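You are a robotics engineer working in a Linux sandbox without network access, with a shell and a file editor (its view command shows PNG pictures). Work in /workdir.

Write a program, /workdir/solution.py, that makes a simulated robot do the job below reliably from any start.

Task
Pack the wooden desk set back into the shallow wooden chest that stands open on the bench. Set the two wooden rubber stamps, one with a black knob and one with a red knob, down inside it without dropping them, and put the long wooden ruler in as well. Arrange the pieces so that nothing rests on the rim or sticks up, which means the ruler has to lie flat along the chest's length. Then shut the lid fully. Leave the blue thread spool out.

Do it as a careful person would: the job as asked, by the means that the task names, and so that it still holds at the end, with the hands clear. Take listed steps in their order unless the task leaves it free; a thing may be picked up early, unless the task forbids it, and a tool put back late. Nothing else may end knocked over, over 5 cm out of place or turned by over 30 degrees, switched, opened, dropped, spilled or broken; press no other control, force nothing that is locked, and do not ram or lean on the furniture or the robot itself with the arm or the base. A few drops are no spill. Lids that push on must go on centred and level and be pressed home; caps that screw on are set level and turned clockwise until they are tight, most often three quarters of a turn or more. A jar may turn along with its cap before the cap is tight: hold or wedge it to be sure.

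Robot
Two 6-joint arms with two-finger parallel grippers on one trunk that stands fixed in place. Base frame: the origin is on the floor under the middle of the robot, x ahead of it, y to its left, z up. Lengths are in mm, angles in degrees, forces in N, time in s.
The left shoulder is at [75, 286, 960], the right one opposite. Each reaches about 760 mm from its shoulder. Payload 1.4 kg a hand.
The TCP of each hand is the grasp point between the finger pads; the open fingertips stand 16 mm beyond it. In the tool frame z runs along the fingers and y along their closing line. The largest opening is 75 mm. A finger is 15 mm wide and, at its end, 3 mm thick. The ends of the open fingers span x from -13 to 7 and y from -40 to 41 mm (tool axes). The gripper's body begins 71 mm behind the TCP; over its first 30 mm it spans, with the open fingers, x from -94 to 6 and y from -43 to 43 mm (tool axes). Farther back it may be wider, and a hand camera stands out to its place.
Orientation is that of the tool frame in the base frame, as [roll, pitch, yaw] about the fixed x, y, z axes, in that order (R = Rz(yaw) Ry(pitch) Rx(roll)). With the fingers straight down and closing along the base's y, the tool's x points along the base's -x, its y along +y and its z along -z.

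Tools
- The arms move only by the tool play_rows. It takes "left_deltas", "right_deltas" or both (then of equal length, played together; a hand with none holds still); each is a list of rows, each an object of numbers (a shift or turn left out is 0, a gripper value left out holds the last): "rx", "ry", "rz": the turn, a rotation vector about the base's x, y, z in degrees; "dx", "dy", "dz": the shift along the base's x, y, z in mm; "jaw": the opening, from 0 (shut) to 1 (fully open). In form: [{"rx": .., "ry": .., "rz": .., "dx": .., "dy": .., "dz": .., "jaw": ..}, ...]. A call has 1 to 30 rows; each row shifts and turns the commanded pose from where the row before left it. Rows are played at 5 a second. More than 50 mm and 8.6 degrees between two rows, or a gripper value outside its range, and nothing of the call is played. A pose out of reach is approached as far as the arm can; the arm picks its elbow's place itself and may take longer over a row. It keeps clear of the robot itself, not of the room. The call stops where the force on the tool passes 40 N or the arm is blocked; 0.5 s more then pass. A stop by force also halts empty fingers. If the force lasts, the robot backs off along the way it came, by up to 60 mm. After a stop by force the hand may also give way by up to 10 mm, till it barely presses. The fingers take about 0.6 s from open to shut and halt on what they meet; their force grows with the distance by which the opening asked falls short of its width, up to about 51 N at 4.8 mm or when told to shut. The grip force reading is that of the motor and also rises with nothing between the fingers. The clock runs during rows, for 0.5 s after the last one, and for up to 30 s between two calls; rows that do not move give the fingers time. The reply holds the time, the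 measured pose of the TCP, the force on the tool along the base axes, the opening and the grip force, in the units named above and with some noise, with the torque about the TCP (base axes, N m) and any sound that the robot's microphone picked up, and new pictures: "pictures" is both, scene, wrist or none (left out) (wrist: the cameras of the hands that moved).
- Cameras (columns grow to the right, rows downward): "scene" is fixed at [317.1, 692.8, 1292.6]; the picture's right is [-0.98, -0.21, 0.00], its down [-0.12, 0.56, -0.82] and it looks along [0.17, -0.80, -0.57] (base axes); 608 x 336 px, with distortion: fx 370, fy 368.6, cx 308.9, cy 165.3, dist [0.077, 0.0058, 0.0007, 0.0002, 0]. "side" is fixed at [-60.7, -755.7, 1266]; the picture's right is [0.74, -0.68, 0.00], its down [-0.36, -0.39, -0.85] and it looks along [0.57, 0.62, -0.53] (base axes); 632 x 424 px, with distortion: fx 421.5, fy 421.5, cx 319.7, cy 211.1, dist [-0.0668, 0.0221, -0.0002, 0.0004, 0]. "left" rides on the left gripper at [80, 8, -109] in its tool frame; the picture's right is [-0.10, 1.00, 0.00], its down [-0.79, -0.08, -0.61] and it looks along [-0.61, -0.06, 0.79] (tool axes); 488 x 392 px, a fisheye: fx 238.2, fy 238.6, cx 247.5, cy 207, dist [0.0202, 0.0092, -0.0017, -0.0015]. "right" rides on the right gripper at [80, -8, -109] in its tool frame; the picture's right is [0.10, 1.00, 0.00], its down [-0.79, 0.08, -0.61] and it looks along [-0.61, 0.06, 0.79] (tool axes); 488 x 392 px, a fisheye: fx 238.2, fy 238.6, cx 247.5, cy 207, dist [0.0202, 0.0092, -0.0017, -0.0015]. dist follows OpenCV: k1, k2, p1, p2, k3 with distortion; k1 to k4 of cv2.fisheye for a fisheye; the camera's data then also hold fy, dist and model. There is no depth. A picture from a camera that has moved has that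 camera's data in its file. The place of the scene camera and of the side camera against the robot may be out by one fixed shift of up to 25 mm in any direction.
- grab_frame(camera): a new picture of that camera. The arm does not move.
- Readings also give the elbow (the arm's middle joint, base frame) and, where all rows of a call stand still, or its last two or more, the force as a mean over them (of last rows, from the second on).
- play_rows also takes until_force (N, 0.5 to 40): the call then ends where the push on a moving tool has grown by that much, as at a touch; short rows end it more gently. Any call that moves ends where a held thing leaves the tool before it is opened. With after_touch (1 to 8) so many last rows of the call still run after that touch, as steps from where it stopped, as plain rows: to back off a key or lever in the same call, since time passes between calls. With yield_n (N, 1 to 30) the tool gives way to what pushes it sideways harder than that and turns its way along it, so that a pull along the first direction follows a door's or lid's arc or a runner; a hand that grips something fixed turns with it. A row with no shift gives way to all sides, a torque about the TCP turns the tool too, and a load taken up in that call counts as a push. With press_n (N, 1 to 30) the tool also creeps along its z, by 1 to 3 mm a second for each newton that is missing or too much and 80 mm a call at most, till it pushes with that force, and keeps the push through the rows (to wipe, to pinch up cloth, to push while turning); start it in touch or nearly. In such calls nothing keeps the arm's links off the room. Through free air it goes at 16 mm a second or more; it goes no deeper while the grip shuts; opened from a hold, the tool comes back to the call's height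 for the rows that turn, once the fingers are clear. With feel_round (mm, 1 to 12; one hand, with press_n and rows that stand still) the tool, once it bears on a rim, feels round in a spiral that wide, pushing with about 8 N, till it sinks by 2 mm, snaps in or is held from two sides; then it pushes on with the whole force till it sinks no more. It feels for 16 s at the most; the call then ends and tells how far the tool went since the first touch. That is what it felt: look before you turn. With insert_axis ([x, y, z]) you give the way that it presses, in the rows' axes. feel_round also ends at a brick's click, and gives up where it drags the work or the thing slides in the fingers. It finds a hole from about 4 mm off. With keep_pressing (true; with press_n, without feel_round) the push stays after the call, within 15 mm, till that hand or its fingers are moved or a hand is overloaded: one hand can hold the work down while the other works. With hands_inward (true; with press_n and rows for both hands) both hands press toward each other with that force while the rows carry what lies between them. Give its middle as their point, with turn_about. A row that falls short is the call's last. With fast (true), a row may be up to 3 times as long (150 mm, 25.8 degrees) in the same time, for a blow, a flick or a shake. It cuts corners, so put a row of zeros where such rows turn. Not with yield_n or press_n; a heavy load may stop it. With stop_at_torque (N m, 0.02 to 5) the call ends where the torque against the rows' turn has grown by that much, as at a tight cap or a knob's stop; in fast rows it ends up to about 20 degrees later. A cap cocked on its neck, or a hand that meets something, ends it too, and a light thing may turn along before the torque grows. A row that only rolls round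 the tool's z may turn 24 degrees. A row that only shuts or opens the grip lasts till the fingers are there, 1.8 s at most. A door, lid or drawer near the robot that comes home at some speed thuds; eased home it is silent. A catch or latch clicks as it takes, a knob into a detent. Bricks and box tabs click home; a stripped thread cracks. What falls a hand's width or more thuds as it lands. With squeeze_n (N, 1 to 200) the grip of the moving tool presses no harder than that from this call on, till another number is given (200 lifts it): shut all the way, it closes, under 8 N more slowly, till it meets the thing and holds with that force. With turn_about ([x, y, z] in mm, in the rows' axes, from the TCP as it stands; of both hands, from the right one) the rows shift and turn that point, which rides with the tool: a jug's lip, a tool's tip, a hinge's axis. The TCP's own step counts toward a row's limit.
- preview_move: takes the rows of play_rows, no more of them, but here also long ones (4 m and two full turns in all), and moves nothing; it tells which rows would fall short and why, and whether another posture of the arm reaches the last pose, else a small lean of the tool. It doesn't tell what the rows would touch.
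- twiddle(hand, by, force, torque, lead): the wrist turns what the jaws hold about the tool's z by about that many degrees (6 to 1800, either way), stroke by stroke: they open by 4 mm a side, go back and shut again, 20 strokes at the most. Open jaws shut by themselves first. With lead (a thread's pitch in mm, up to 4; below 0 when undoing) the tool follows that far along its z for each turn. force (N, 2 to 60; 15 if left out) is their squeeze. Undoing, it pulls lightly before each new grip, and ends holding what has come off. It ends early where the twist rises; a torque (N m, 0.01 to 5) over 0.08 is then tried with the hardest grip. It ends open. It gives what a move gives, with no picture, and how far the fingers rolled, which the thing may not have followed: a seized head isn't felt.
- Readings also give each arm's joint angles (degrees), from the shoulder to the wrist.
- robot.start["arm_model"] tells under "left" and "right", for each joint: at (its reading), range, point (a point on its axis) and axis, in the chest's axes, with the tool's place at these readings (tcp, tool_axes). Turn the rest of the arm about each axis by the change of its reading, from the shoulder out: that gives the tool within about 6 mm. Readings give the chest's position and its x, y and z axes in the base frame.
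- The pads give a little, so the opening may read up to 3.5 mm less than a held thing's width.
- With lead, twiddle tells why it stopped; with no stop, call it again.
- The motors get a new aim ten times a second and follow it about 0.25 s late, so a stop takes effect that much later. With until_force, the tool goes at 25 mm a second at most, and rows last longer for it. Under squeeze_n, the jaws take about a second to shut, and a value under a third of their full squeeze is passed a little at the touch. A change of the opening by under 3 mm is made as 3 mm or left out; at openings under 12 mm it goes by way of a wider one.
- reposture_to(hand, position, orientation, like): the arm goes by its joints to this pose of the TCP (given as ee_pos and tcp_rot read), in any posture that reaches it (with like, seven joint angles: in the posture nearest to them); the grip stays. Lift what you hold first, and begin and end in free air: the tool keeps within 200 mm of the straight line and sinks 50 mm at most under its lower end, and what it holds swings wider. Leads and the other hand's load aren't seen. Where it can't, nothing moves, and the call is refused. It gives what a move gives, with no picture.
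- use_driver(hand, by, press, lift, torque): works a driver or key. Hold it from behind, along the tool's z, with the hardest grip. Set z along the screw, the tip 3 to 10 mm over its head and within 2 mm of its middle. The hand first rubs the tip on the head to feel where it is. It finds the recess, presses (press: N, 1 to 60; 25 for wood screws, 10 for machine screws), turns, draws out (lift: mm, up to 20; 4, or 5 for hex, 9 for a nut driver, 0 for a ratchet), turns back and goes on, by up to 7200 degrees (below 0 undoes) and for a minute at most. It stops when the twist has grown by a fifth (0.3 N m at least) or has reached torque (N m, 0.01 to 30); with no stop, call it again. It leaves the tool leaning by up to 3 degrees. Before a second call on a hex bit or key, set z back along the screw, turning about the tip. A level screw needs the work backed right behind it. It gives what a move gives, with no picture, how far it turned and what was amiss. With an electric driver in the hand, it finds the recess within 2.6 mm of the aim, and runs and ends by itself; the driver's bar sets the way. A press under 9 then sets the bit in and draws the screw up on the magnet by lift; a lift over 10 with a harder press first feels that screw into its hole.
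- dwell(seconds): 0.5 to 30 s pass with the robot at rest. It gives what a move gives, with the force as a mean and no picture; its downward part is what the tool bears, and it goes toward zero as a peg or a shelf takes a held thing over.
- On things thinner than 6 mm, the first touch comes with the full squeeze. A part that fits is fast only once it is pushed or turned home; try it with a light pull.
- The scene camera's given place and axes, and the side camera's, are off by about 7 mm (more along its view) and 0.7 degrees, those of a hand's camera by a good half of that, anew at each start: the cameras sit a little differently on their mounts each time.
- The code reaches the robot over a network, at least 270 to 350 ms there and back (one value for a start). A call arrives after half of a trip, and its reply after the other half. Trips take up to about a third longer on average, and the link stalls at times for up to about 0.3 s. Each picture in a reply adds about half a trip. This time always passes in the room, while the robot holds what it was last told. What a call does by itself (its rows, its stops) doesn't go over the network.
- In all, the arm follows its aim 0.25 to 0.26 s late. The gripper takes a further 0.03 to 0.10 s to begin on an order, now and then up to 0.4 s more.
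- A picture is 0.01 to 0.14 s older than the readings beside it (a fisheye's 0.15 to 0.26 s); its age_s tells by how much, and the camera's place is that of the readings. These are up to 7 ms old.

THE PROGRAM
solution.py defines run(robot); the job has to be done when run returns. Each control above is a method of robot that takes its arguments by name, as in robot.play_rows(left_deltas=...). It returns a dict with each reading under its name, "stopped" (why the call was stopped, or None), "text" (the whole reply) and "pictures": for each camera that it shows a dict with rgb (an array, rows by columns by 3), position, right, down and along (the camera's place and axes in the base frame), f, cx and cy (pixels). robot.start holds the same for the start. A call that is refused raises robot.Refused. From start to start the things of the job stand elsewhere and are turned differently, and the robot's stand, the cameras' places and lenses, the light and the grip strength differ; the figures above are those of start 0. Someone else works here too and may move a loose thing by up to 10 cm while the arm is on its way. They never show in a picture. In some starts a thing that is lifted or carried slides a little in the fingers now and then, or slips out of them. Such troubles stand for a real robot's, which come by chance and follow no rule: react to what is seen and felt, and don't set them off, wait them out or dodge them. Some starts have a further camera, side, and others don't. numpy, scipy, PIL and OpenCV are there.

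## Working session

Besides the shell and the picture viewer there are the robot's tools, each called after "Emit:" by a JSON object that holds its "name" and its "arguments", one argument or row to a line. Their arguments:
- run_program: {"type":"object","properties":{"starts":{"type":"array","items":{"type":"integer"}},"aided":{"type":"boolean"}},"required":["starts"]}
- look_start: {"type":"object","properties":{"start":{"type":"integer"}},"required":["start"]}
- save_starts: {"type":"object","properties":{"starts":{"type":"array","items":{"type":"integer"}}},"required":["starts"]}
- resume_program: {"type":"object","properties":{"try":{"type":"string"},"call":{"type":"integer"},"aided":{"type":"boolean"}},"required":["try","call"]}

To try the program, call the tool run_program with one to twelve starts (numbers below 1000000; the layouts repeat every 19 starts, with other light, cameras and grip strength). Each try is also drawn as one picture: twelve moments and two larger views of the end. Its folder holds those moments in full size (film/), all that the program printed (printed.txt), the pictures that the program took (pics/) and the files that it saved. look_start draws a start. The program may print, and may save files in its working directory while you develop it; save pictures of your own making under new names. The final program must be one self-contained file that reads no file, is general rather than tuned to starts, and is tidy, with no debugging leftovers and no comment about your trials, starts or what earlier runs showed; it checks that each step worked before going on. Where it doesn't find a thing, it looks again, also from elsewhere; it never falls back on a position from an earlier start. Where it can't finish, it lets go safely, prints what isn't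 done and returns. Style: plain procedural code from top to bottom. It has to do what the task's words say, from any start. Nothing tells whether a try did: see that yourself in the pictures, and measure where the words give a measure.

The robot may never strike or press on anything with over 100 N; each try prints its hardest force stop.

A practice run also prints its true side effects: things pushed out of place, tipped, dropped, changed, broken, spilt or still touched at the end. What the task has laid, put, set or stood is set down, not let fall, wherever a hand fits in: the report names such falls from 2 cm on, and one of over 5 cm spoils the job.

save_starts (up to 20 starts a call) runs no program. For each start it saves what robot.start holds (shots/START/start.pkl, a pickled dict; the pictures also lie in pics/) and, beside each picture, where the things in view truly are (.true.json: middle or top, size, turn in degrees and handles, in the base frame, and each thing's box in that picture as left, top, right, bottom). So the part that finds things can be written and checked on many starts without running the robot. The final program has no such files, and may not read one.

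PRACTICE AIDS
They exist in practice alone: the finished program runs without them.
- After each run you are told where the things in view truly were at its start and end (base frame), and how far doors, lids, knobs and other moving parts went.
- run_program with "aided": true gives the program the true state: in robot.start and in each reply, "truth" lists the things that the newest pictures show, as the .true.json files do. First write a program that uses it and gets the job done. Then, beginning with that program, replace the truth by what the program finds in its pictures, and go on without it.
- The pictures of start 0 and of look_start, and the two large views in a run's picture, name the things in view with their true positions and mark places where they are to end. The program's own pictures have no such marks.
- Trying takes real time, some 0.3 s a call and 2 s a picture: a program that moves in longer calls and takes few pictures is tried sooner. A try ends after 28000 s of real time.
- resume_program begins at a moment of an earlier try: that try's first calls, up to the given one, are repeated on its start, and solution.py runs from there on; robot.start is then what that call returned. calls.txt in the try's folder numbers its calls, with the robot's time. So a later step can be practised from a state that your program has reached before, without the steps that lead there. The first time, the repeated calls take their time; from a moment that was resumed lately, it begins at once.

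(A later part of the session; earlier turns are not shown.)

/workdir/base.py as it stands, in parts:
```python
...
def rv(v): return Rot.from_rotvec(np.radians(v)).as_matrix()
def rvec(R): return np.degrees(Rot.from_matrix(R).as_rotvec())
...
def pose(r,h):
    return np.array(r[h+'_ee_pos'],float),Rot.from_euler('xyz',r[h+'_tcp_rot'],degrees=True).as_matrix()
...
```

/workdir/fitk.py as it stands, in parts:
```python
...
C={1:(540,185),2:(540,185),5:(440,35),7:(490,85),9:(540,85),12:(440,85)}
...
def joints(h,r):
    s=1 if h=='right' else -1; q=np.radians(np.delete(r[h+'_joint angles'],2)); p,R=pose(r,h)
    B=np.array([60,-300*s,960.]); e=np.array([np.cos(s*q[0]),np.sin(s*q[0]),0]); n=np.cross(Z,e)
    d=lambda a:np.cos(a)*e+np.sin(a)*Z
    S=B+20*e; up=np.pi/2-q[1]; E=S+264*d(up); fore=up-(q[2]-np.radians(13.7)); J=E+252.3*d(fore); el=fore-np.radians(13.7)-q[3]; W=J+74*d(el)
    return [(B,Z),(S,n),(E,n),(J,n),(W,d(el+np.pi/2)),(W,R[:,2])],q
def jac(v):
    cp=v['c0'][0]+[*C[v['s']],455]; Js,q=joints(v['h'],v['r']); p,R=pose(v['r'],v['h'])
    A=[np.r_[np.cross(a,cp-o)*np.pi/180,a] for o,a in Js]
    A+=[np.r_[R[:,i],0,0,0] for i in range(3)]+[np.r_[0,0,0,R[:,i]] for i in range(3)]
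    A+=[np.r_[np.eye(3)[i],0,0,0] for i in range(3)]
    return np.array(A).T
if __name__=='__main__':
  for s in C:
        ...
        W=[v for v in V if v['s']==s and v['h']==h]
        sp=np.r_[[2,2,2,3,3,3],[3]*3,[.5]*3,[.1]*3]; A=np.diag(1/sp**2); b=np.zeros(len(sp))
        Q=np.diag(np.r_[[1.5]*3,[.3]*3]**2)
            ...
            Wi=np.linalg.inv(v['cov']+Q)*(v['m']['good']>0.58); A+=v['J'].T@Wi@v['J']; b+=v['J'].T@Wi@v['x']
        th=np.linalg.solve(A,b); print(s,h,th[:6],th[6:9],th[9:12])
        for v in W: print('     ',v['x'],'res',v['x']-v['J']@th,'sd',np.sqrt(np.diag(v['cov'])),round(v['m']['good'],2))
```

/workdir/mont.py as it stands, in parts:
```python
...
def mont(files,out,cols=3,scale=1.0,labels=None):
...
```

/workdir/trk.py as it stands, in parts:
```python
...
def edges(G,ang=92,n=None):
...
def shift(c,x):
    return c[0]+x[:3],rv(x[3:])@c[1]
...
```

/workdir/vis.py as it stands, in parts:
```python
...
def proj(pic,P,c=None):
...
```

```bash
cd /workdir; cat > t3.py <<'E'
from fitk import *
for s in (1,9,7,2):
    for h in('right','left'):
        print(s,h)
        for v in [v for v in V if v['s']==s and v['h']==h and v['m']['good']>0.6]:
            x=np.r_[v['c'][0]-v['c0'][0],rvec(v['c'][1]@v['c0'][1].T)]
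            p,R=pose(v['r'],h); d=p-[*C[s],455]-v['c0'][0]
            e=x[:3]+rv(x[3:])@d-d
            Js,q=joints(h,v['r']); n=Js[1][1]; A=np.array([np.cross(n,Z),n,Z])
            print('  ',np.degrees(q).round().astype(int),'tcp base',e,'arm',A@e,'rot arm',A@x[3:],'rot tool',R.T@x[3:])
E
python3 t3.py
```

```text
1 right
   [29 11 92 76 90 29] tcp base [ -1.4 -14.3   3.6] arm [ -8.1 -11.9   3.6] rot arm [-0.8  3.9 -3.8] rot tool [2.6 3.  3.8]
   [39 59 56 55 93 19] tcp base [ -1.8 -18.2  -1. ] arm [-12.8 -13.1  -1. ] rot arm [-0.2  4.1 -4.1] rot tool [2.3 3.8 3.8]
   [ 29  52 100  20  87 -21] tcp base [ -4.5 -13.8   1. ] arm [-10.6  -9.9   1. ] rot arm [-0.5  4.4 -3.9] rot tool [-0.5  4.3  4. ]
   [ 22  64  94  15  77 -67] tcp base [ -1.3 -15.4   3.2] arm [ -7.1 -13.8   3.2] rot arm [-0.6  5.6 -3.4] rot tool [-3.9  2.8  4.6]
   [ 35  63  95  -6  80 -57] tcp base [  1.1 -23.5  -5.8] arm [-12.5 -19.9  -5.8] rot arm [ 1.5  6.1 -3.5] rot tool [-4.3  3.2  4.8]
   [ 28  46 106  10  99  26] tcp base [-1.7 -9.6 -6.8] arm [-5.9 -7.7 -6.8] rot arm [ 0.8  3.5 -3.6] rot tool [2.1 3.5 3.1]
   [ 14  54 117 -16  96  13] tcp base [-5.  -1.2 -4.7] arm [-5.1  0.  -4.7] rot arm [ 0.7  3.7 -4.1] rot tool [2.  3.8 3.6]
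   [ 16  80  74  18  66 -72] tcp base [ -5.1 -15.4   0. ] arm [ -9.1 -13.5   0. ] rot arm [-0.4  5.9 -4.2] rot tool [-3.2  2.1  6.1]
   [ 34  66  64  50  89 -56] tcp base [  2.7 -19.4   6.2] arm [ -8.7 -17.5   6.2] rot arm [-0.7  4.6 -3.6] rot tool [-3.4  3.1  3.7]
   [39 60 56 55 93 18] tcp base [ -1.9 -19.6  -4.5] arm [-13.8 -14.1  -4.5] rot arm [-0.   4.  -3.9] rot tool [1.9 3.8 3.7]
   [  0   2 122  57  90   0] tcp base [-3.  -2.6  6.5] arm [-3.  -2.5  6.5] rot arm [-0.6  3.8 -3.8] rot tool [0.6 3.9 3.7]
1 left
   [30 13 91 76 90 29] tcp base [-5.  12.  -1.9] arm [-10.3   8.   -1.9] rot arm [ 1.3  2.  -1.5] rot tool [-2.1  1.1  1.5]
   [  9  35 100  35  91   9] tcp base [-1.3 10.1 -1.6] arm [-2.8  9.8 -1.6] rot arm [ 0.6  2.5 -1.4] rot tool [-0.8  2.4  1.5]
   [  8  54 108  -7  85 -10] tcp base [ 2.9  7.7 -4. ] arm [ 1.8  8.1 -4. ] rot arm [ 1.1  2.7 -1.5] rot tool [0.1 2.8 1.6]
   [  2  57  85  37  80 -88] tcp base [10.8 -1.2  2.3] arm [10.9 -0.9  2.3] rot arm [ 0.5  3.1 -1.6] rot tool [3.3 0.6 1.1]
   [ 13  28 124   0  96 -79] tcp base [ 5.   3.3 -2.9] arm [ 4.1  4.3 -2.9] rot arm [ 1.2  2.6 -1.2] rot tool [2.3 1.  1.9]
   [ 10  35 100  35  92   9] tcp base [-1.2  8.2 -1.5] arm [-2.6  7.9 -1.5] rot arm [ 0.8  2.5 -1.7] rot tool [-0.9  2.3  1.9]
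9 right
   [27 10 89 81 90 28] tcp base [ -1.4 -13.5  -6.3] arm [ -7.5 -11.4  -6.3] rot arm [-1.1  4.  -0.7] rot tool [2.8 3.  0.7]
   [29 44 83 42 92  9] tcp base [  1.2 -14.   -9.5] arm [ -5.7 -12.9  -9.5] rot arm [-0.5  4.7 -0.9] rot tool [1.4 4.6 0.7]
   [ 15  45 111  15  84 -34] tcp base [-2.1 -2.5 -5.8] arm [-2.6 -1.9 -5.8] rot arm [-1.8  4.8 -0.9] rot tool [-1.1  5.   1.1]
   [  8  61 102  14  76 -81] tcp base [-0.4 -1.2 -4.9] arm [-0.5 -1.1 -4.9] rot arm [-1.9  5.2 -0.5] rot tool [-4.6  2.6  1.7]
   [ 23  57 109 -13  74 -68] tcp base [  3.6  -9.4 -13. ] arm [ -0.4 -10.  -13. ] rot arm [-0.8  6.2 -1.1] rot tool [-4.9  3.3  2.3]
   [29 64 90  0 89 -1] tcp base [  2.9 -11.8 -11.1] arm [ -3.1 -11.7 -11.1] rot arm [-0.5  5.2 -1.1] rot tool [0.8 5.2 0.9]
   [ 13  41 116   4  94  12] tcp base [  0.1  -4.3 -10.9] arm [ -0.8  -4.2 -10.9] rot arm [-0.3  5.  -0.8] rot tool [1.5 4.8 0.3]
   [ -2  54 120 -19  90  -2] tcp base [ 0.   2.  -9.4] arm [-0.1  2.  -9.4] rot arm [-0.4  5.1 -1.1] rot tool [0.7 5.1 0.8]
   [  3  79  78  21  65 -86] tcp base [-0.1 -1.6 -5.3] arm [-0.1 -1.6 -5.3] rot arm [-1.8  5.6 -0.2] rot tool [-4.9  2.1  2.4]
   [ 24  56  87  39  90 -66] tcp base [ 1.6 -9.1 -3. ] arm [-2.2 -9.  -3. ] rot arm [-1.5  5.1 -0.6] rot tool [-4.1  3.4  0.7]
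   [29 46 82 42 91  9] tcp base [  1.4 -14.6 -10.4] arm [ -5.9 -13.5 -10.4] rot arm [-0.4  4.8 -0.9] rot tool [1.3 4.7 0.7]
   [  0   2 121  57  90   0] tcp base [-2.6 -0.2  1.3] arm [-2.6 -0.2  1.3] rot arm [-1.2  4.4 -0.7] rot tool [1.2 4.4 0.7]
9 left
   [22 40 91 40 94 22] tcp base [ 1.  -4.5  0.9] arm [ 2.6 -3.8  0.9] rot arm [ 3.5 -2.5  1.5] rot tool [-2.5 -3.6 -1. ]
   [ 22  57 101  -3  91   2] tcp base [-0.6 -6.1  4.1] arm [ 1.7 -5.9  4.1] rot arm [ 2.7 -2.4  2. ] rot tool [-3.2 -2.5 -0.6]
   [ 14  59  80  38  80 -76] tcp base [ 4.  -5.7  7.3] arm [ 5.3 -4.5  7.3] rot arm [ 4.2 -1.1  0.9] rot tool [-2.2  3.8 -0.5]
   [ 28  34 113   7 103 -66] tcp base [-6.  -4.6  9.5] arm [-3.2 -6.9  9.5] rot arm [ 3.1 -3.1  2.3] rot tool [-4.2  2.2 -1.4]
   [23 41 90 40 94 22] tcp base [ 0.7 -6.5  1.4] arm [ 3.2 -5.8  1.4] rot arm [ 3.5 -2.5  1.2] rot tool [-2.5 -3.6 -0.8]
7 right
   [18 15 87 77 90 18] tcp base [1.7 4.4 3.1] arm [3.  3.7 3.1] rot arm [-2.7 -0.7  5.9] rot tool [ 2.3 -1.5 -5.9]
   [33 36 98 37 92 13] tcp base [ 4.5  2.5 -2.6] arm [ 5.1 -0.3 -2.6] rot arm [-3.7 -0.5  5.5] rot tool [ 2.5 -1.3 -6. ]
   [ 17  39 125   7  85 -32] tcp base [ 8.6  0.6 -1.5] arm [ 8.4 -2.  -1.5] rot arm [-2.1 -0.6  5.9] rot tool [ 1.   0.6 -6.2]
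   [ 10  57 115   5  76 -80] tcp base [ 5.6  4.2 -3.7] arm [ 6.2  3.2 -3.7] rot arm [-2.1 -2.1  6.2] rot tool [ 0.8  1.7 -6.6]
   [ 26  53 122 -22  76 -65] tcp base [ 9.   2.5 -1.4] arm [ 9.2 -1.8 -1.4] rot arm [-4.5 -1.2  4.6] rot tool [ 0.5  1.9 -6.2]
   [ 32  59 104  -8  91   2] tcp base [ 9.1  0.3 -5.7] arm [ 7.9 -4.6 -5.7] rot arm [-4.5 -0.7  4.8] rot tool [ 1.9 -0.8 -6.3]
   [ 16  34 130  -3  95  15] tcp base [ 6.   1.9 -4.3] arm [ 6.3  0.2 -4.3] rot arm [-3.6 -0.1  5.3] rot tool [ 1.5 -1.  -6.1]
   [ -3  50 133 -28  89  -3] tcp base [ 4.8  5.  -4.7] arm [ 4.6  5.2 -4.7] rot arm [-3.8 -0.9  4.7] rot tool [ 1.5 -0.7 -5.9]
   [  3  73  96   9  65 -86] tcp base [ 4.2  3.7 -4.8] arm [ 4.4  3.5 -4.8] rot arm [-2.  -3.   5.7] rot tool [ 0.5  1.7 -6.5]
   [ 27  48 102  31  89 -64] tcp base [ 8.3  1.6 -1.1] arm [ 8.2 -2.3 -1.1] rot arm [-1.7 -0.2  6.3] rot tool [ 0.9  1.5 -6.3]
   [32 37 98 36 92 12] tcp base [ 4.2  2.8 -2.3] arm [ 5.1  0.1 -2.3] rot arm [-3.8 -0.4  5.6] rot tool [ 2.7 -1.2 -6.1]
   [  0   1 121  57  90   0] tcp base [ 0.4  2.1 -0.9] arm [ 0.4  2.1 -0.9] rot arm [-1.8 -1.   6.1] rot tool [ 1.8 -1.1 -6.1]
7 left
   [ 25  52 114 -11  92   5] tcp base [ 7.  -3.8  2.3] arm [ 7.9 -0.6  2.3] rot arm [ 0.1 -3.3 -0.6] rot tool [ 0.4 -3.3  0.4]
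   [ 16  52  98  28  80 -74] tcp base [ 9.7 -3.2  0.6] arm [10.2 -0.4  0.6] rot arm [-0.6 -2.6 -0.3] rot tool [-2.2 -1.3  0.8]
   [ 32  27 125   3 105 -62] tcp base [-1.6 -8.3  2.6] arm [ 3.  -7.9  2.6] rot arm [ 0.6 -4.1 -0.2] rot tool [-3.8 -1.5 -0.6]
   [ 26  32 105  34  95  25] tcp base [ 4.5 -2.4 -3.5] arm [ 5.1 -0.2 -3.5] rot arm [ 0.1 -3.2 -0.5] rot tool [ 1.4 -3.   0.3]
2 right
   [42 13 82 85 90 42] tcp base [-5.6  0.3  4.7] arm [-4.   3.9  4.7] rot arm [-2.2 -1.9  0.4] rot tool [ 0.4 -2.9 -0.4]
   [39 59 56 56 93 19] tcp base [-7.8  2.3  3.8] arm [-4.6  6.7  3.8] rot arm [-2.4 -1.6  0.2] rot tool [ 1.7 -2.3 -0.5]
   [ 29  51 100  20  87 -21] tcp base [-1.1 -4.3  4.9] arm [-3.  -3.3  4.9] rot arm [-0.9 -1.3  0.1] rot tool [ 1.3 -0.9 -0.3]
   [ 22  64  94  15  76 -67] tcp base [ 1.4 -3.4  5.9] arm [ 0.  -3.7  5.9] rot arm [-2.  -1.2  0.5] rot tool [ 1.7  1.4 -0.9]
   [ 35  63  95  -7  80 -57] tcp base [ 2.1 -7.   6.6] arm [-2.3 -7.   6.6] rot arm [-1.3 -0.4 -0.2] rot tool [ 0.9  0.9 -0.5]
   [39 74 67 14 94  8] tcp base [-4.7 -3.4  2.9] arm [-5.8  0.3  2.9] rot arm [-2.  -1.4 -0.4] rot tool [ 1.7 -1.7 -0.4]
   [ 28  46 106  10  99  26] tcp base [-5.5  2.   2.8] arm [-4.   4.3  2.8] rot arm [-1.6 -1.6  0.1] rot tool [ 0.6 -2.2 -0.3]
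   [ 14  54 117 -16  96  12] tcp base [-6.1  5.   3.5] arm [-4.7  6.3  3.5] rot arm [-1.7 -2.  -0.6] rot tool [ 1.3 -2.4  0. ]
   [ 16  80  76  16  66 -72] tcp base [ 3.1 -6.3  3.4] arm [ 1.2 -6.9  3.4] rot arm [-1.8 -1.   0.5] rot tool [ 1.1  1.4 -1.1]
   [ 35  65  66  50  90 -55] tcp base [ 3.1 -1.9  6. ] arm [ 1.5 -3.3  6. ] rot arm [-1.9 -0.9  0.5] rot tool [ 1.8  1.  -0.5]
   [39 60 55 56 93 19] tcp base [-6.1  0.3  3.9] arm [-4.5  4.1  3.9] rot arm [-2.5 -1.5 -0. ] rot tool [ 1.8 -2.2 -0.3]
   [  0   1 121  57  90   0] tcp base [-6.7 -0.7  9.3] arm [-6.7 -0.7  9.3] rot arm [-1.5 -2.   0.4] rot tool [ 1.5 -2.  -0.4]
2 left
   [17 15 89 77 90 17] tcp base [-6.4 -4.9  8.1] arm [-4.7 -6.6  8.1] rot arm [-1.9 -1.1 -0.8] rot tool [ 2.1 -0.5  0.8]
   [  9  35 101  35  91   8] tcp base [-5.5 -1.6  7.5] arm [-5.2 -2.5  7.5] rot arm [-1.9 -0.9 -1.1] rot tool [ 2.2 -0.6  0.8]
   [  8  54 108  -7  85 -11] tcp base [-6.8 -0.3  6.7] arm [-6.7 -1.2  6.7] rot arm [-1.2 -0.8 -1.9] rot tool [ 1.8 -1.   1.3]
   [  1  57  85  37  80 -88] tcp base [2.4 1.5 9.8] arm [2.4 1.6 9.8] rot arm [-1.5 -0.2 -1. ] rot tool [-0.  -1.6  1. ]
   [ 13  28 124   0  96 -79] tcp base [-7.1  2.8  7. ] arm [-7.5  1.1  7. ] rot arm [-0.9 -0.5 -1.5] rot tool [-0.3 -1.6  0.8]
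   [ 10  35 100  35  92   9] tcp base [-6.1 -3.4  7.2] arm [-5.4 -4.4  7.2] rot arm [-1.8 -0.8 -1.4] rot tool [ 2.1 -0.5  1. ]
```

```bash
cd /workdir; sed -i 's/\[.1\]\*3\]; A=/[25]*3]; A=/; s/th\[6:9\],th\[9:12\])/th[6:9],th[9:12],th[12:])/' fitk.py; sed -i "s/for v in W: print('     ',v\['x'\],'res'/for v in [v for v in W if v['m']['good']>0.58]: print('     ','res'/; s/,'sd',np.sqrt(np.diag(v\['cov'\])),/,/" fitk.py; python3 fitk.py
```

```text
1 right [ 0.5 -0.1  0.4  4.2 -1.   4.2] [ 4.1  0.3 -2.8] [-0.2 -0.1  0.1] [21.  -5.7  0.4]
      res [-2.2 -3.1 -2.   0.2 -0.5  0. ] 0.65
      res [-1.2 -2.7 -2.8 -0.1 -0.1 -0.2] 0.7
      res [-2.4  2.6 -1.9 -0.1 -0.5  0. ] 0.73
      res [ 1.   2.5  2.6 -0.2 -0.1  0.3] 0.8
      res [ 1.3 -2.8  2.7 -0.3  0.7  0.1] 0.73
      res [ 0.5  0.5 -5.6  0.3 -0.   0.2] 0.66
      res [-1.7  6.2 -1.7 -0.3 -0.3 -0.4] 0.79
      res [-4.7 -0.3  1.3  0.1 -0.5 -0.8] 0.81
      res [2.3 0.2 0.6 0.1 0.  0.2] 0.71
      res [-1.3 -4.7 -6.9  0.2 -0.  -0.1] 0.68
      res [-1.2 -0.2 -0.2  0.2 -0.6  0. ] 0.7
1 left [-0.6 -1.2  0.5  3.3  0.9  1.3] [ 1.1  5.5 -0.7] [ 0.2 -0.2 -0.3] [14.3  1.2 -7. ]
      res [-4.9 -4.1 -2.   0.2 -0.7  0.2] 0.66
      res [-0.   1.7 -0.9 -0.2  0.   0.2] 0.69
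      res [-0.   0.6 -0.   0.2  0.2 -0.2] 0.7
      res [ 3.1 -1.2  1.2 -0.2  0.4  0.1] 0.77
      res [-2.7  0.4 -0.5  0.1 -0.4  0. ] 0.71
      res [-0.1 -0.1 -0.8  0.  -0.  -0.1] 0.68
2 right [ 0.5  0.2 -0.2 -1.1 -2.2 -0. ] [ 7.2 -1.4 -3. ] [-0.4 -0.4  0.1] [-4.5  2.6  3.5]
      res [-1.7 -2.4 -0.8  0.1 -0.3 -0. ] 0.7
      res [-3.1  1.9 -1.2 -0.4 -0.3  0. ] 0.73
      res [ 1.4 -1.9 -1.   0.6  0.3 -0.1] 0.75
      res [-1.3  2.5  1.8 -0.2 -0.4  0.2] 0.78
      res [ 1.5 -2.8  1.8 -0.3  0.6  0.1] 0.74
      res [ 0.7 -2.6 -1.1 -0.3 -0.1 -0.1] 0.69
      res [ 0.3 -0.4 -1.9  0.3  0.2  0.2] 0.75
      res [-0.4  5.5 -2.   0.1 -0.4 -0.3] 0.8
      res [ 1.6 -0.1  1.2 -0.  -0.2  0.2] 0.8
      res [ 0.6  1.6 -0.6 -0.2 -0.   0. ] 0.71
      res [-1.4  0.6 -1.  -0.5 -0.3 -0.2] 0.73
      res [-2.5  1.4  2.2  0.3 -0.5 -0. ] 0.76
2 left [ 0.2 -0.5  0.6 -0.9 -1.6  1.1] [ 3.6  0.1 -3.5] [ 0.5 -0.   0. ] [-2.7  1.4  3.3]
      res [-0.5 -3.   0.7  0.1 -0.2  0.2] 0.78
      res [ 0.4  0.4 -0.2 -0.1  0.   0.1] 0.77
      res [-0.6  0.5 -1.2  0.2  0.  -0.2] 0.77
      res [ 3.7 -0.8  2.   0.   0.3  0. ] 0.76
      res [-3.7  1.1 -0.8 -0.  -0.3  0.1] 0.79
      res [ 0.1 -1.  -0.3  0.   0.  -0.1] 0.79
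5 right [ 0.4 -0.5  0.3 -0.3 -0.9 -0.9] [ 5.4 -0.8 -1.4] [-0.2 -0.4  0. ] [ 1.9 -1.5  0.6]
      res [ 2.2 -0.5  6.4  0.2 -0.  -0. ] 0.62
      res [-3.   2.   0.5 -0.6 -0.4 -0.2] 0.7
      res [-2.   2.5 -2.2 -0.2 -0.5 -0. ] 0.66
      res [-0.1  1.9  0.  -0.1 -0.3  0.2] 0.76
      res [ 1.3 -1.9  1.8 -0.3  0.5  0. ] 0.72
      res [ 0.6 -3.4 -1.4 -0.1  0.  -0. ] 0.67
      res [ 0.5 -0.4 -2.5  0.5  0.1  0.1] 0.67
      res [-0.   4.4 -2.7  0.3 -0.4 -0.2] 0.75
      res [ 0.4  0.6 -1.   0.  -0.2  0.3] 0.79
      res [ 0.2  0.  -0.  -0.2  0.   0. ] 0.74
      res [-2.4  1.8  1.3 -0.6 -0.3 -0.3] 0.69
      res [-2.   0.9  0.   0.2 -0.5 -0.1] 0.64
5 left [-0.3 -0.7  0.5 -0.6  1.5  0.8] [-1.4  3.5 -2.5] [ 0.3 -0.3 -0.2] [-1.3 -0.1 -2.7]
      res [ 0.7  2.4 -0.5 -0.1  0.  -0.4] 0.72
      res [ 3.6 -0.6  2.4 -0.2  0.6  0.2] 0.73
      res [-6.  -0.6 -1.7  0.1 -0.8  0.1] 0.74
      res [-1.  -1.5 -1.6  0.1 -0.1  0.1] 0.63
7 right [ 0.1  0.1 -0.4  0.1 -2.2 -5.8] [1.9 1.8 3. ] [-0.2 -0.4 -0.3] [ 1.8  8.9 -0.4]
      res [-2.2  3.9  5.2 -0.5 -0.2 -0.3] 0.66
      res [-2.6  0.8 -0.4 -0.5 -0.4 -0.2] 0.7
      res [ 3.2 -2.1  0.8  0.5  0.5  0.1] 0.68
      res [-1.8  2.  -0.6  0.  -0.5  0.2] 0.78
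      res [ 0.2 -1.   1.7 -0.4  0.3  0. ] 0.7
      res [ 1.8 -3.3 -3.2  0.1 -0.2  0.1] 0.68
      res [ 1.2 -0.7 -1.5  0.4  0.1  0.1] 0.72
      res [ 1.1  3.5 -2.   0.5 -0.2 -0.1] 0.8
      res [-2.4  1.1 -0.6  0.  -0.5  0.1] 0.79
      res [ 0.2 -1.3 -0.1 -0.   0.   0.1] 0.71
      res [-2.8  1.3  0.  -0.7 -0.4 -0.2] 0.71
      res [-2.5  0.8  0.3  0.2 -0.4 -0.1] 0.7
7 left [-0.3 -1.   0.3 -2.6  0.1  0.3] [-2.5  2.2 -0.7] [ 0.  -0.1 -0.1] [-7.7  1.1 -8. ]
      res [ 0.7  0.8 -0.1 -0.   0.  -0.2] 0.73
      res [ 3.5  4.1  1.  -0.4  0.8  0.1] 0.74
      res [-5.8  0.  -1.  -0.  -1.   0.2] 0.71
      res [ 0.   0.6 -1.7 -0.   0.1 -0.1] 0.72
9 right [ 0.6 -0.5  0.6  4.6 -1.5  1.1] [-0.2 -1.6  0.6] [-0.4  0.3  0.1] [21.3  0.3 -6. ]
      res [-4.8 -2.7 -3.1  0.3 -0.8 -0. ] 0.74
      res [-0.6 -4.  -4.2  0.4 -0.  -0.1] 0.76
      res [-3.1  5.  -0.2 -0.6 -0.7 -0.1] 0.77
      res [-0.3  2.7  0.9 -0.2 -0.3  0.1] 0.77
      res [ 1.7 -1.6  0.5 -0.1  0.7 -0. ] 0.75
      res [ 0.4 -1.9 -0.3 -0.1  0.1 -0.1] 0.66
      res [ 0.9  0.6 -1.9  0.2  0.2  0.1] 0.77
      res [ 0.5  1.6  0.7  0.   0.  -0.1] 0.79
      res [ 0.3 -0.6  0.9 -0.1 -0.1  0.2] 0.79
      res [-0.6 -0.5 -0.9  0.1 -0.1 -0. ] 0.74
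      res [-0.2 -4.6 -5.2  0.4  0.1 -0.1] 0.75
      res [-2.4  2.1  3.9 -0.2 -0.6 -0. ] 0.76
9 left [-1.5 -0.8  0.8 -2.3  4.2 -2.1] [-0.2  0.8 -1.6] [ 0.2  0.1 -0.1] [-6.3 -3.2 -2.4]
      res [ 0.6  0.9 -0.6 -0.1  0.1  0.2] 0.76
      res [-0.5  0.7 -1.4  0.  -0.1 -0.2] 0.79
      res [ 3.6 -2.   3.5  0.2  0.7  0.1] 0.73
      res [-3.6  0.9 -0.8 -0.  -0.6  0. ] 0.8
      res [ 0.4 -0.6 -0.3 -0.   0.1 -0.1] 0.77
12 right [-0.1  0.2 -0.8 -0.3  0.2  0.6] [ 1.7  0.4 -1.4] [-0.2 -0.1 -0. ] [-5.  -0.9  1.5]
      res [ 1.   1.7  7.1 -0.2  0.  -0.2] 0.71
      res [-2.1  0.5 -0.4 -0.3 -0.3 -0.2] 0.76
      res [-1.6  2.1 -2.  -0.2 -0.4  0.1] 0.71
      res [-1.3  1.9 -0.4 -0.  -0.4  0.1] 0.8
      res [ 1.2 -2.6  1.2 -0.2  0.5  0.1] 0.75
      res [ 0.9 -2.8 -0.6  0.   0.1 -0.1] 0.68
      res [ 0.8 -1.2 -1.6  0.4  0.1  0.2] 0.73
      res [-0.4  5.  -2.2 -0.1 -0.5 -0.2] 0.79
      res [ 0.7  0.4  0.6 -0.1 -0.2  0.3] 0.8
      res [ 1.3  0.3 -1.3 -0.1  0.3  0. ] 0.71
      res [-1.8  1.3 -0.1 -0.4 -0.2 -0.2] 0.76
      res [-0.4  1.3  2.7 -0.1 -0.2  0. ] 0.73
12 left [ 0.  -0.2 -0.1  2.2  1.5  0.2] [ 1.3  1.5 -1.9] [ 0.4 -0.2 -0.1] [ 6.5 -3.   0.2]
      res [-0.3  0.4 -0.8 -0.  -0.1  0.2] 0.75
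      res [ 0.1  0.3 -0.4  0.   0.1 -0.3] 0.78
      res [ 3.2 -0.5  1.3 -0.   0.4  0. ] 0.74
      res [-2.5 -0.   0.3  0.  -0.1  0.1] 0.75
      res [-0.2 -0.8 -0.3  0.1 -0.  -0. ] 0.8
```

```bash
cd /workdir; cat > fitb.py <<'E'
from fitk import *
import sys
np.set_printoptions(precision=2)
G.update({'X': 134.1, 'Y': 235, 'H': 86.66, 't': 12.36, 'F': 14.28, 'a0': 2, 'a1': 270.72, 'b0': 3.7, 'b1': 18.02, 'LY': 236.52, 'px': 137, 'pz': 89})
n=np.bincount(edges(G)[2],minlength=40)
names=['X','Y','H','t','F','a1','b0','b1','LY']
W=[v for v in V if v['m']['good']>0.6]
runs=sorted({(v['s'],v['h']) for v in W})
def sag(v):
    Js,q=joints(v['h'],v['r']); p,R=pose(v['r'],v['h'])
    masses=[(Js[2][0]*.5+Js[1][0]*.5,1.0,1),(Js[2][0]*.5+Js[3][0]*.5,1.0,2),(Js[4][0],.5,3),(p+R@[-35,0,-90],1.0,5)]
    return np.array([sum(m*np.cross(c-o,-Z)@a for c,m,k in masses if k>=j)/100 for j,(o,a) in enumerate(Js)])
def run(lens,useSag,qs=(0.7,0.15)):
    ns=len(names)+5+6+6+4; nr=15+3; N=ns+nr*len(runs)
    sp=np.r_[[5]*len(names),[.5]*5,[1 if useSag else 1e-4]*6,[1 if useSag else 1e-4]*6,[2 if lens&1 else 1e-4]*4,np.tile(np.r_[[.7,.7,.7,3,3,3],[3]*3,[.5]*3,[25]*3,[1.5 if lens&2 else 1e-4]*3],len(runs))]
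    A=np.diag(1/sp**2); b=np.zeros(N); keep=[]; c=0
    for v in W:
        m=v['m']; p=v['pic']
        f=lambda c,g,p=p:((proj(p,edges(g,92,n)[0][m['k']],c)-m['tgt'])*m['n']).sum(1)
        r=f(v['c'],G); x=np.r_[v['c'][0]-v['c0'][0],rvec(v['c'][1]@v['c0'][1].T)]
        Jx=np.stack([(f(shift(v['c'],0.01*e),G)-r)/0.01 for e in np.eye(6)],1)
        Jg=np.stack([(f(v['c'],{**G,k:G[k]+0.01})-r)/0.01 for k in names]+[(m['kind']==k)*1. for k in (1,3,6,7,11)],1)
        Jl=np.stack([f(v['c'],G,{**p,'f':p['f']+1,'fy':p['fy']+1})-r,f(v['c'],G,{**p,'cx':p['cx']+1})-r,f(v['c'],G,{**p,'cy':p['cy']+1})-r,f(v['c'],G,{**p,'dist':p['dist']+[.005,0,0,0]})-r],1)
        Jk=jac(v); i=ns+nr*runs.index((v['s'],v['h'])); t=sag(v)
        J=np.zeros((len(r),N)); J[:,:len(names)+5]=Jg; k=len(names)+5
        J[:,k:k+6]=Jx@(Jk[:,:6]*t); J[:,k+6:k+12]=Jx@(Jk[:,:6]*np.tanh(t/0.1)); J[:,k+12:k+16]=Jl; J[:,i:i+15]=Jx@Jk; J[:,i+15:i+18]=Jl[:,:3]
        r0=r-Jx@x; w=m['w']/(0.4**2*6)
        Qi=np.diag(1/np.r_[[qs[0]]*3,[qs[1]]*3]**2); Hx=Jx.T@(Jx*w[:,None])+Qi; K=np.linalg.solve(Hx,Jx.T*w)
        WJ=w[:,None]*(J-Jx@(K@J)); A+=J.T@WJ; b+=WJ.T@r0; keep.append((J,r0,K,v)); c+=r0@(w*(r0-Jx@(K@r0)))
    th=-np.linalg.solve(A,b); sd=np.sqrt(np.diag(np.linalg.inv(A)))
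    print('lens',lens,'sag',useSag,'cost',round(c+b@th),'logdet',round(np.linalg.slogdet(A*np.outer(sp,sp))[1]))
    print({k:round(float(G[k]+e),1) for k,e in zip(names,th)},sd[:len(names)],th[len(names):len(names)+5])
    print(' sag',th[k:k+6],'play',th[k+6:k+12],'lens',th[k+12:k+16])
    E=np.array([-K@(r0+J@th) for J,r0,K,v in keep]); print(' view res rms',E.std(0))
    return th,ns,nr,E
if __name__=='__main__':
  for l,s in((0,0),(0,1),(1,1),(3,1)): th,ns,nr,E=run(l,s)
  for j,r in enumerate(runs): print(r,th[ns+nr*j:ns+nr*j+nr].round(1))
E
time python3 fitb.py
```

```text
lens 0 sag 0 cost 3833 logdet 934
{'X': 134.4, 'Y': 235.8, 'H': 87.0, 't': 12.5, 'F': 14.4, 'a1': 272.1, 'b0': 4.0, 'b1': 18.7, 'LY': 237.3} [0.17 0.28 0.17 0.07 0.19 0.47 0.27 0.28 0.32] [-0.01 -0.03  0.32  0.11 -0.04]
 sag [-0.  0.  0.  0. -0.  0.] play [-0.  0. -0.  0. -0.  0.] lens [-0. -0. -0.  0.]
 view res rms [0.45 0.92 0.7  0.15 0.16 0.11]
lens 0 sag 1 cost 3650 logdet 981
{'X': 134.3, 'Y': 235.5, 'H': 86.9, 't': 12.5, 'F': 14.2, 'a1': 271.7, 'b0': 3.7, 'b1': 18.4, 'LY': 237.0} [0.19 0.33 0.17 0.07 0.19 0.53 0.3  0.29 0.37] [ 0.   -0.02  0.28  0.12 -0.01]
 sag [-0.    0.12  0.04  0.38 -0.66  0.04] play [-0.   -1.61  0.2  -0.05  0.1   0.32] lens [-0. -0. -0.  0.]
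 view res rms [0.41 0.77 0.6  0.14 0.13 0.11]
lens 1 sag 1 cost 3601 logdet 1001
{'X': 134.3, 'Y': 235.6, 'H': 87.0, 't': 12.5, 'F': 14.1, 'a1': 271.7, 'b0': 3.7, 'b1': 18.1, 'LY': 237.1} [0.2  0.35 0.18 0.07 0.19 0.57 0.31 0.3  0.39] [ 0.   -0.05  0.24  0.11 -0.02]
 sag [-0.    0.11  0.04  0.39 -0.65  0.04] play [-0.   -1.44  0.19 -0.06  0.12  0.35] lens [-0.58 -0.49 -0.22  0.56]
 view res rms [0.4  0.76 0.59 0.14 0.13 0.11]
lens 3 sag 1 cost 3564 logdet 1062
{'X': 134.3, 'Y': 235.6, 'H': 87.0, 't': 12.4, 'F': 14.1, 'a1': 271.7, 'b0': 3.7, 'b1': 18.1, 'LY': 237.0} [0.21 0.37 0.18 0.07 0.19 0.59 0.33 0.3  0.4 ] [-0.   -0.05  0.24  0.11 -0.02]
 sag [-0.    0.11  0.05  0.41 -0.58  0.05] play [-0.   -1.42  0.17 -0.06  0.12  0.37] lens [-0.5  -0.67 -0.07  0.55]
 view res rms [0.4  0.75 0.58 0.13 0.13 0.11]
(1, 'left') [-0.1 -0.8  0.3  3.3  0.6  1.9  1.4  5.  -0.1  0.3 -0.1 -0.2 15.  -1.7 -5.   0.3 -0.6 -0.1]
(1, 'right') [ 0.3  0.1 -0.1  4.4 -0.9  4.   3.6 -0.6 -5.5  0.1  0.1  0.1 20.9 -4.8 -0.6  0.5 -0.5 -0.5]
(2, 'left') [ 0.5 -0.2  0.3 -1.  -1.8  1.4  3.8 -1.1 -5.8  0.4  0.1  0.1 -1.2  0.4  2.7  0.2  0.2  0.3]
(2, 'right') [ 0.2 -0.1  0.  -1.2 -2.1 -0.3  6.3 -1.4 -4.  -0.4 -0.3  0.  -3.6  4.2  1.2 -0.2  0.8  0.1]
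(5, 'left') [ 0.2 -0.1  0.2 -0.9  1.3  1.4 -1.6  2.3 -2.7  0.5 -0.3 -0.1 -2.8 -2.1 -1.5 -0.1 -1.3 -0.3]
(5, 'right') [ 0.2 -0.   0.3 -0.5 -1.1 -1.2  4.9 -0.5 -1.5 -0.4 -0.  -0.   3.5 -0.   0.1 -0.6  1.6 -1.9]
(7, 'left') [  0.1  -0.3   0.1  -3.2  -0.1   0.8  -4.    0.9   1.7   0.2   0.1  -0.  -10.   -0.5  -3.8  -0.3  -1.3   0.1]
(7, 'right') [-0.2  0.5 -0.5 -0.1 -2.2 -6.1  1.4  1.3  4.8 -0.2 -0.4 -0.2  1.3  9.5  2.6  0.4 -0.2  0.2]
(9, 'left') [-0.9 -0.2  0.1 -2.4  4.  -1.5 -0.8 -0.5 -1.6  0.2 -0.2 -0.  -7.9 -6.2  0.4 -0.2 -0.1  1.7]
(9, 'right') [ 0.3 -0.4  0.5  4.6 -1.5  0.9 -1.6 -1.8  0.2 -0.3  0.5  0.1 21.9  1.7 -7.1 -0.4 -0.2 -0.5]
(12, 'left') [ 0.2  0.2 -0.3  2.2  1.3  0.3  1.8  1.1 -3.3  0.4 -0.4 -0.1  8.  -4.1  0.4  0.4  0.3  0.9]
(12, 'right') [-0.4  0.6 -0.8 -0.5  0.2  0.3  0.3  0.7 -2.  -0.3  0.  -0.  -4.9 -0.3  0.5 -0.2  1.  -0. ]
real	0m43.780s
user	1m25.164s
sys	0m0.136s
```

```bash
cd /workdir; cat > t4.py <<'E'
from trk2 import *
V=pickle.load(open('V2.pkl','rb'))
ims=[]
for s in (1,2,5,7,9,12):
  W=[v for v in V if v['s']==s]
  for k in (1,7,8):
    ims.append(cv2.resize(bgr(W[k]['pic'])[155:215,165:335],None,fx=3.6,fy=3.6,interpolation=cv2.INTER_CUBIC))
mont(ims,'v/a.png',3)
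ims=[]
for s in (1,2,5,7,9,12):
  W=[v for v in V if v['s']==s]
  for k in (7,8):
    v=W[k]; X,Y=np.meshgrid(np.arange(-200,160.),np.arange(-780,-200.),indexing='ij')
    uv=proj(v['pic'],np.dstack([X,Y,0*X+3]),v['c']).astype(np.float32)
    ims.append(cv2.remap(bgr(v['pic']),uv[...,0],uv[...,1],cv2.INTER_CUBIC))
mont(ims,'v/b.png',3)
E
python3 t4.py
```

```text
(no output)
```

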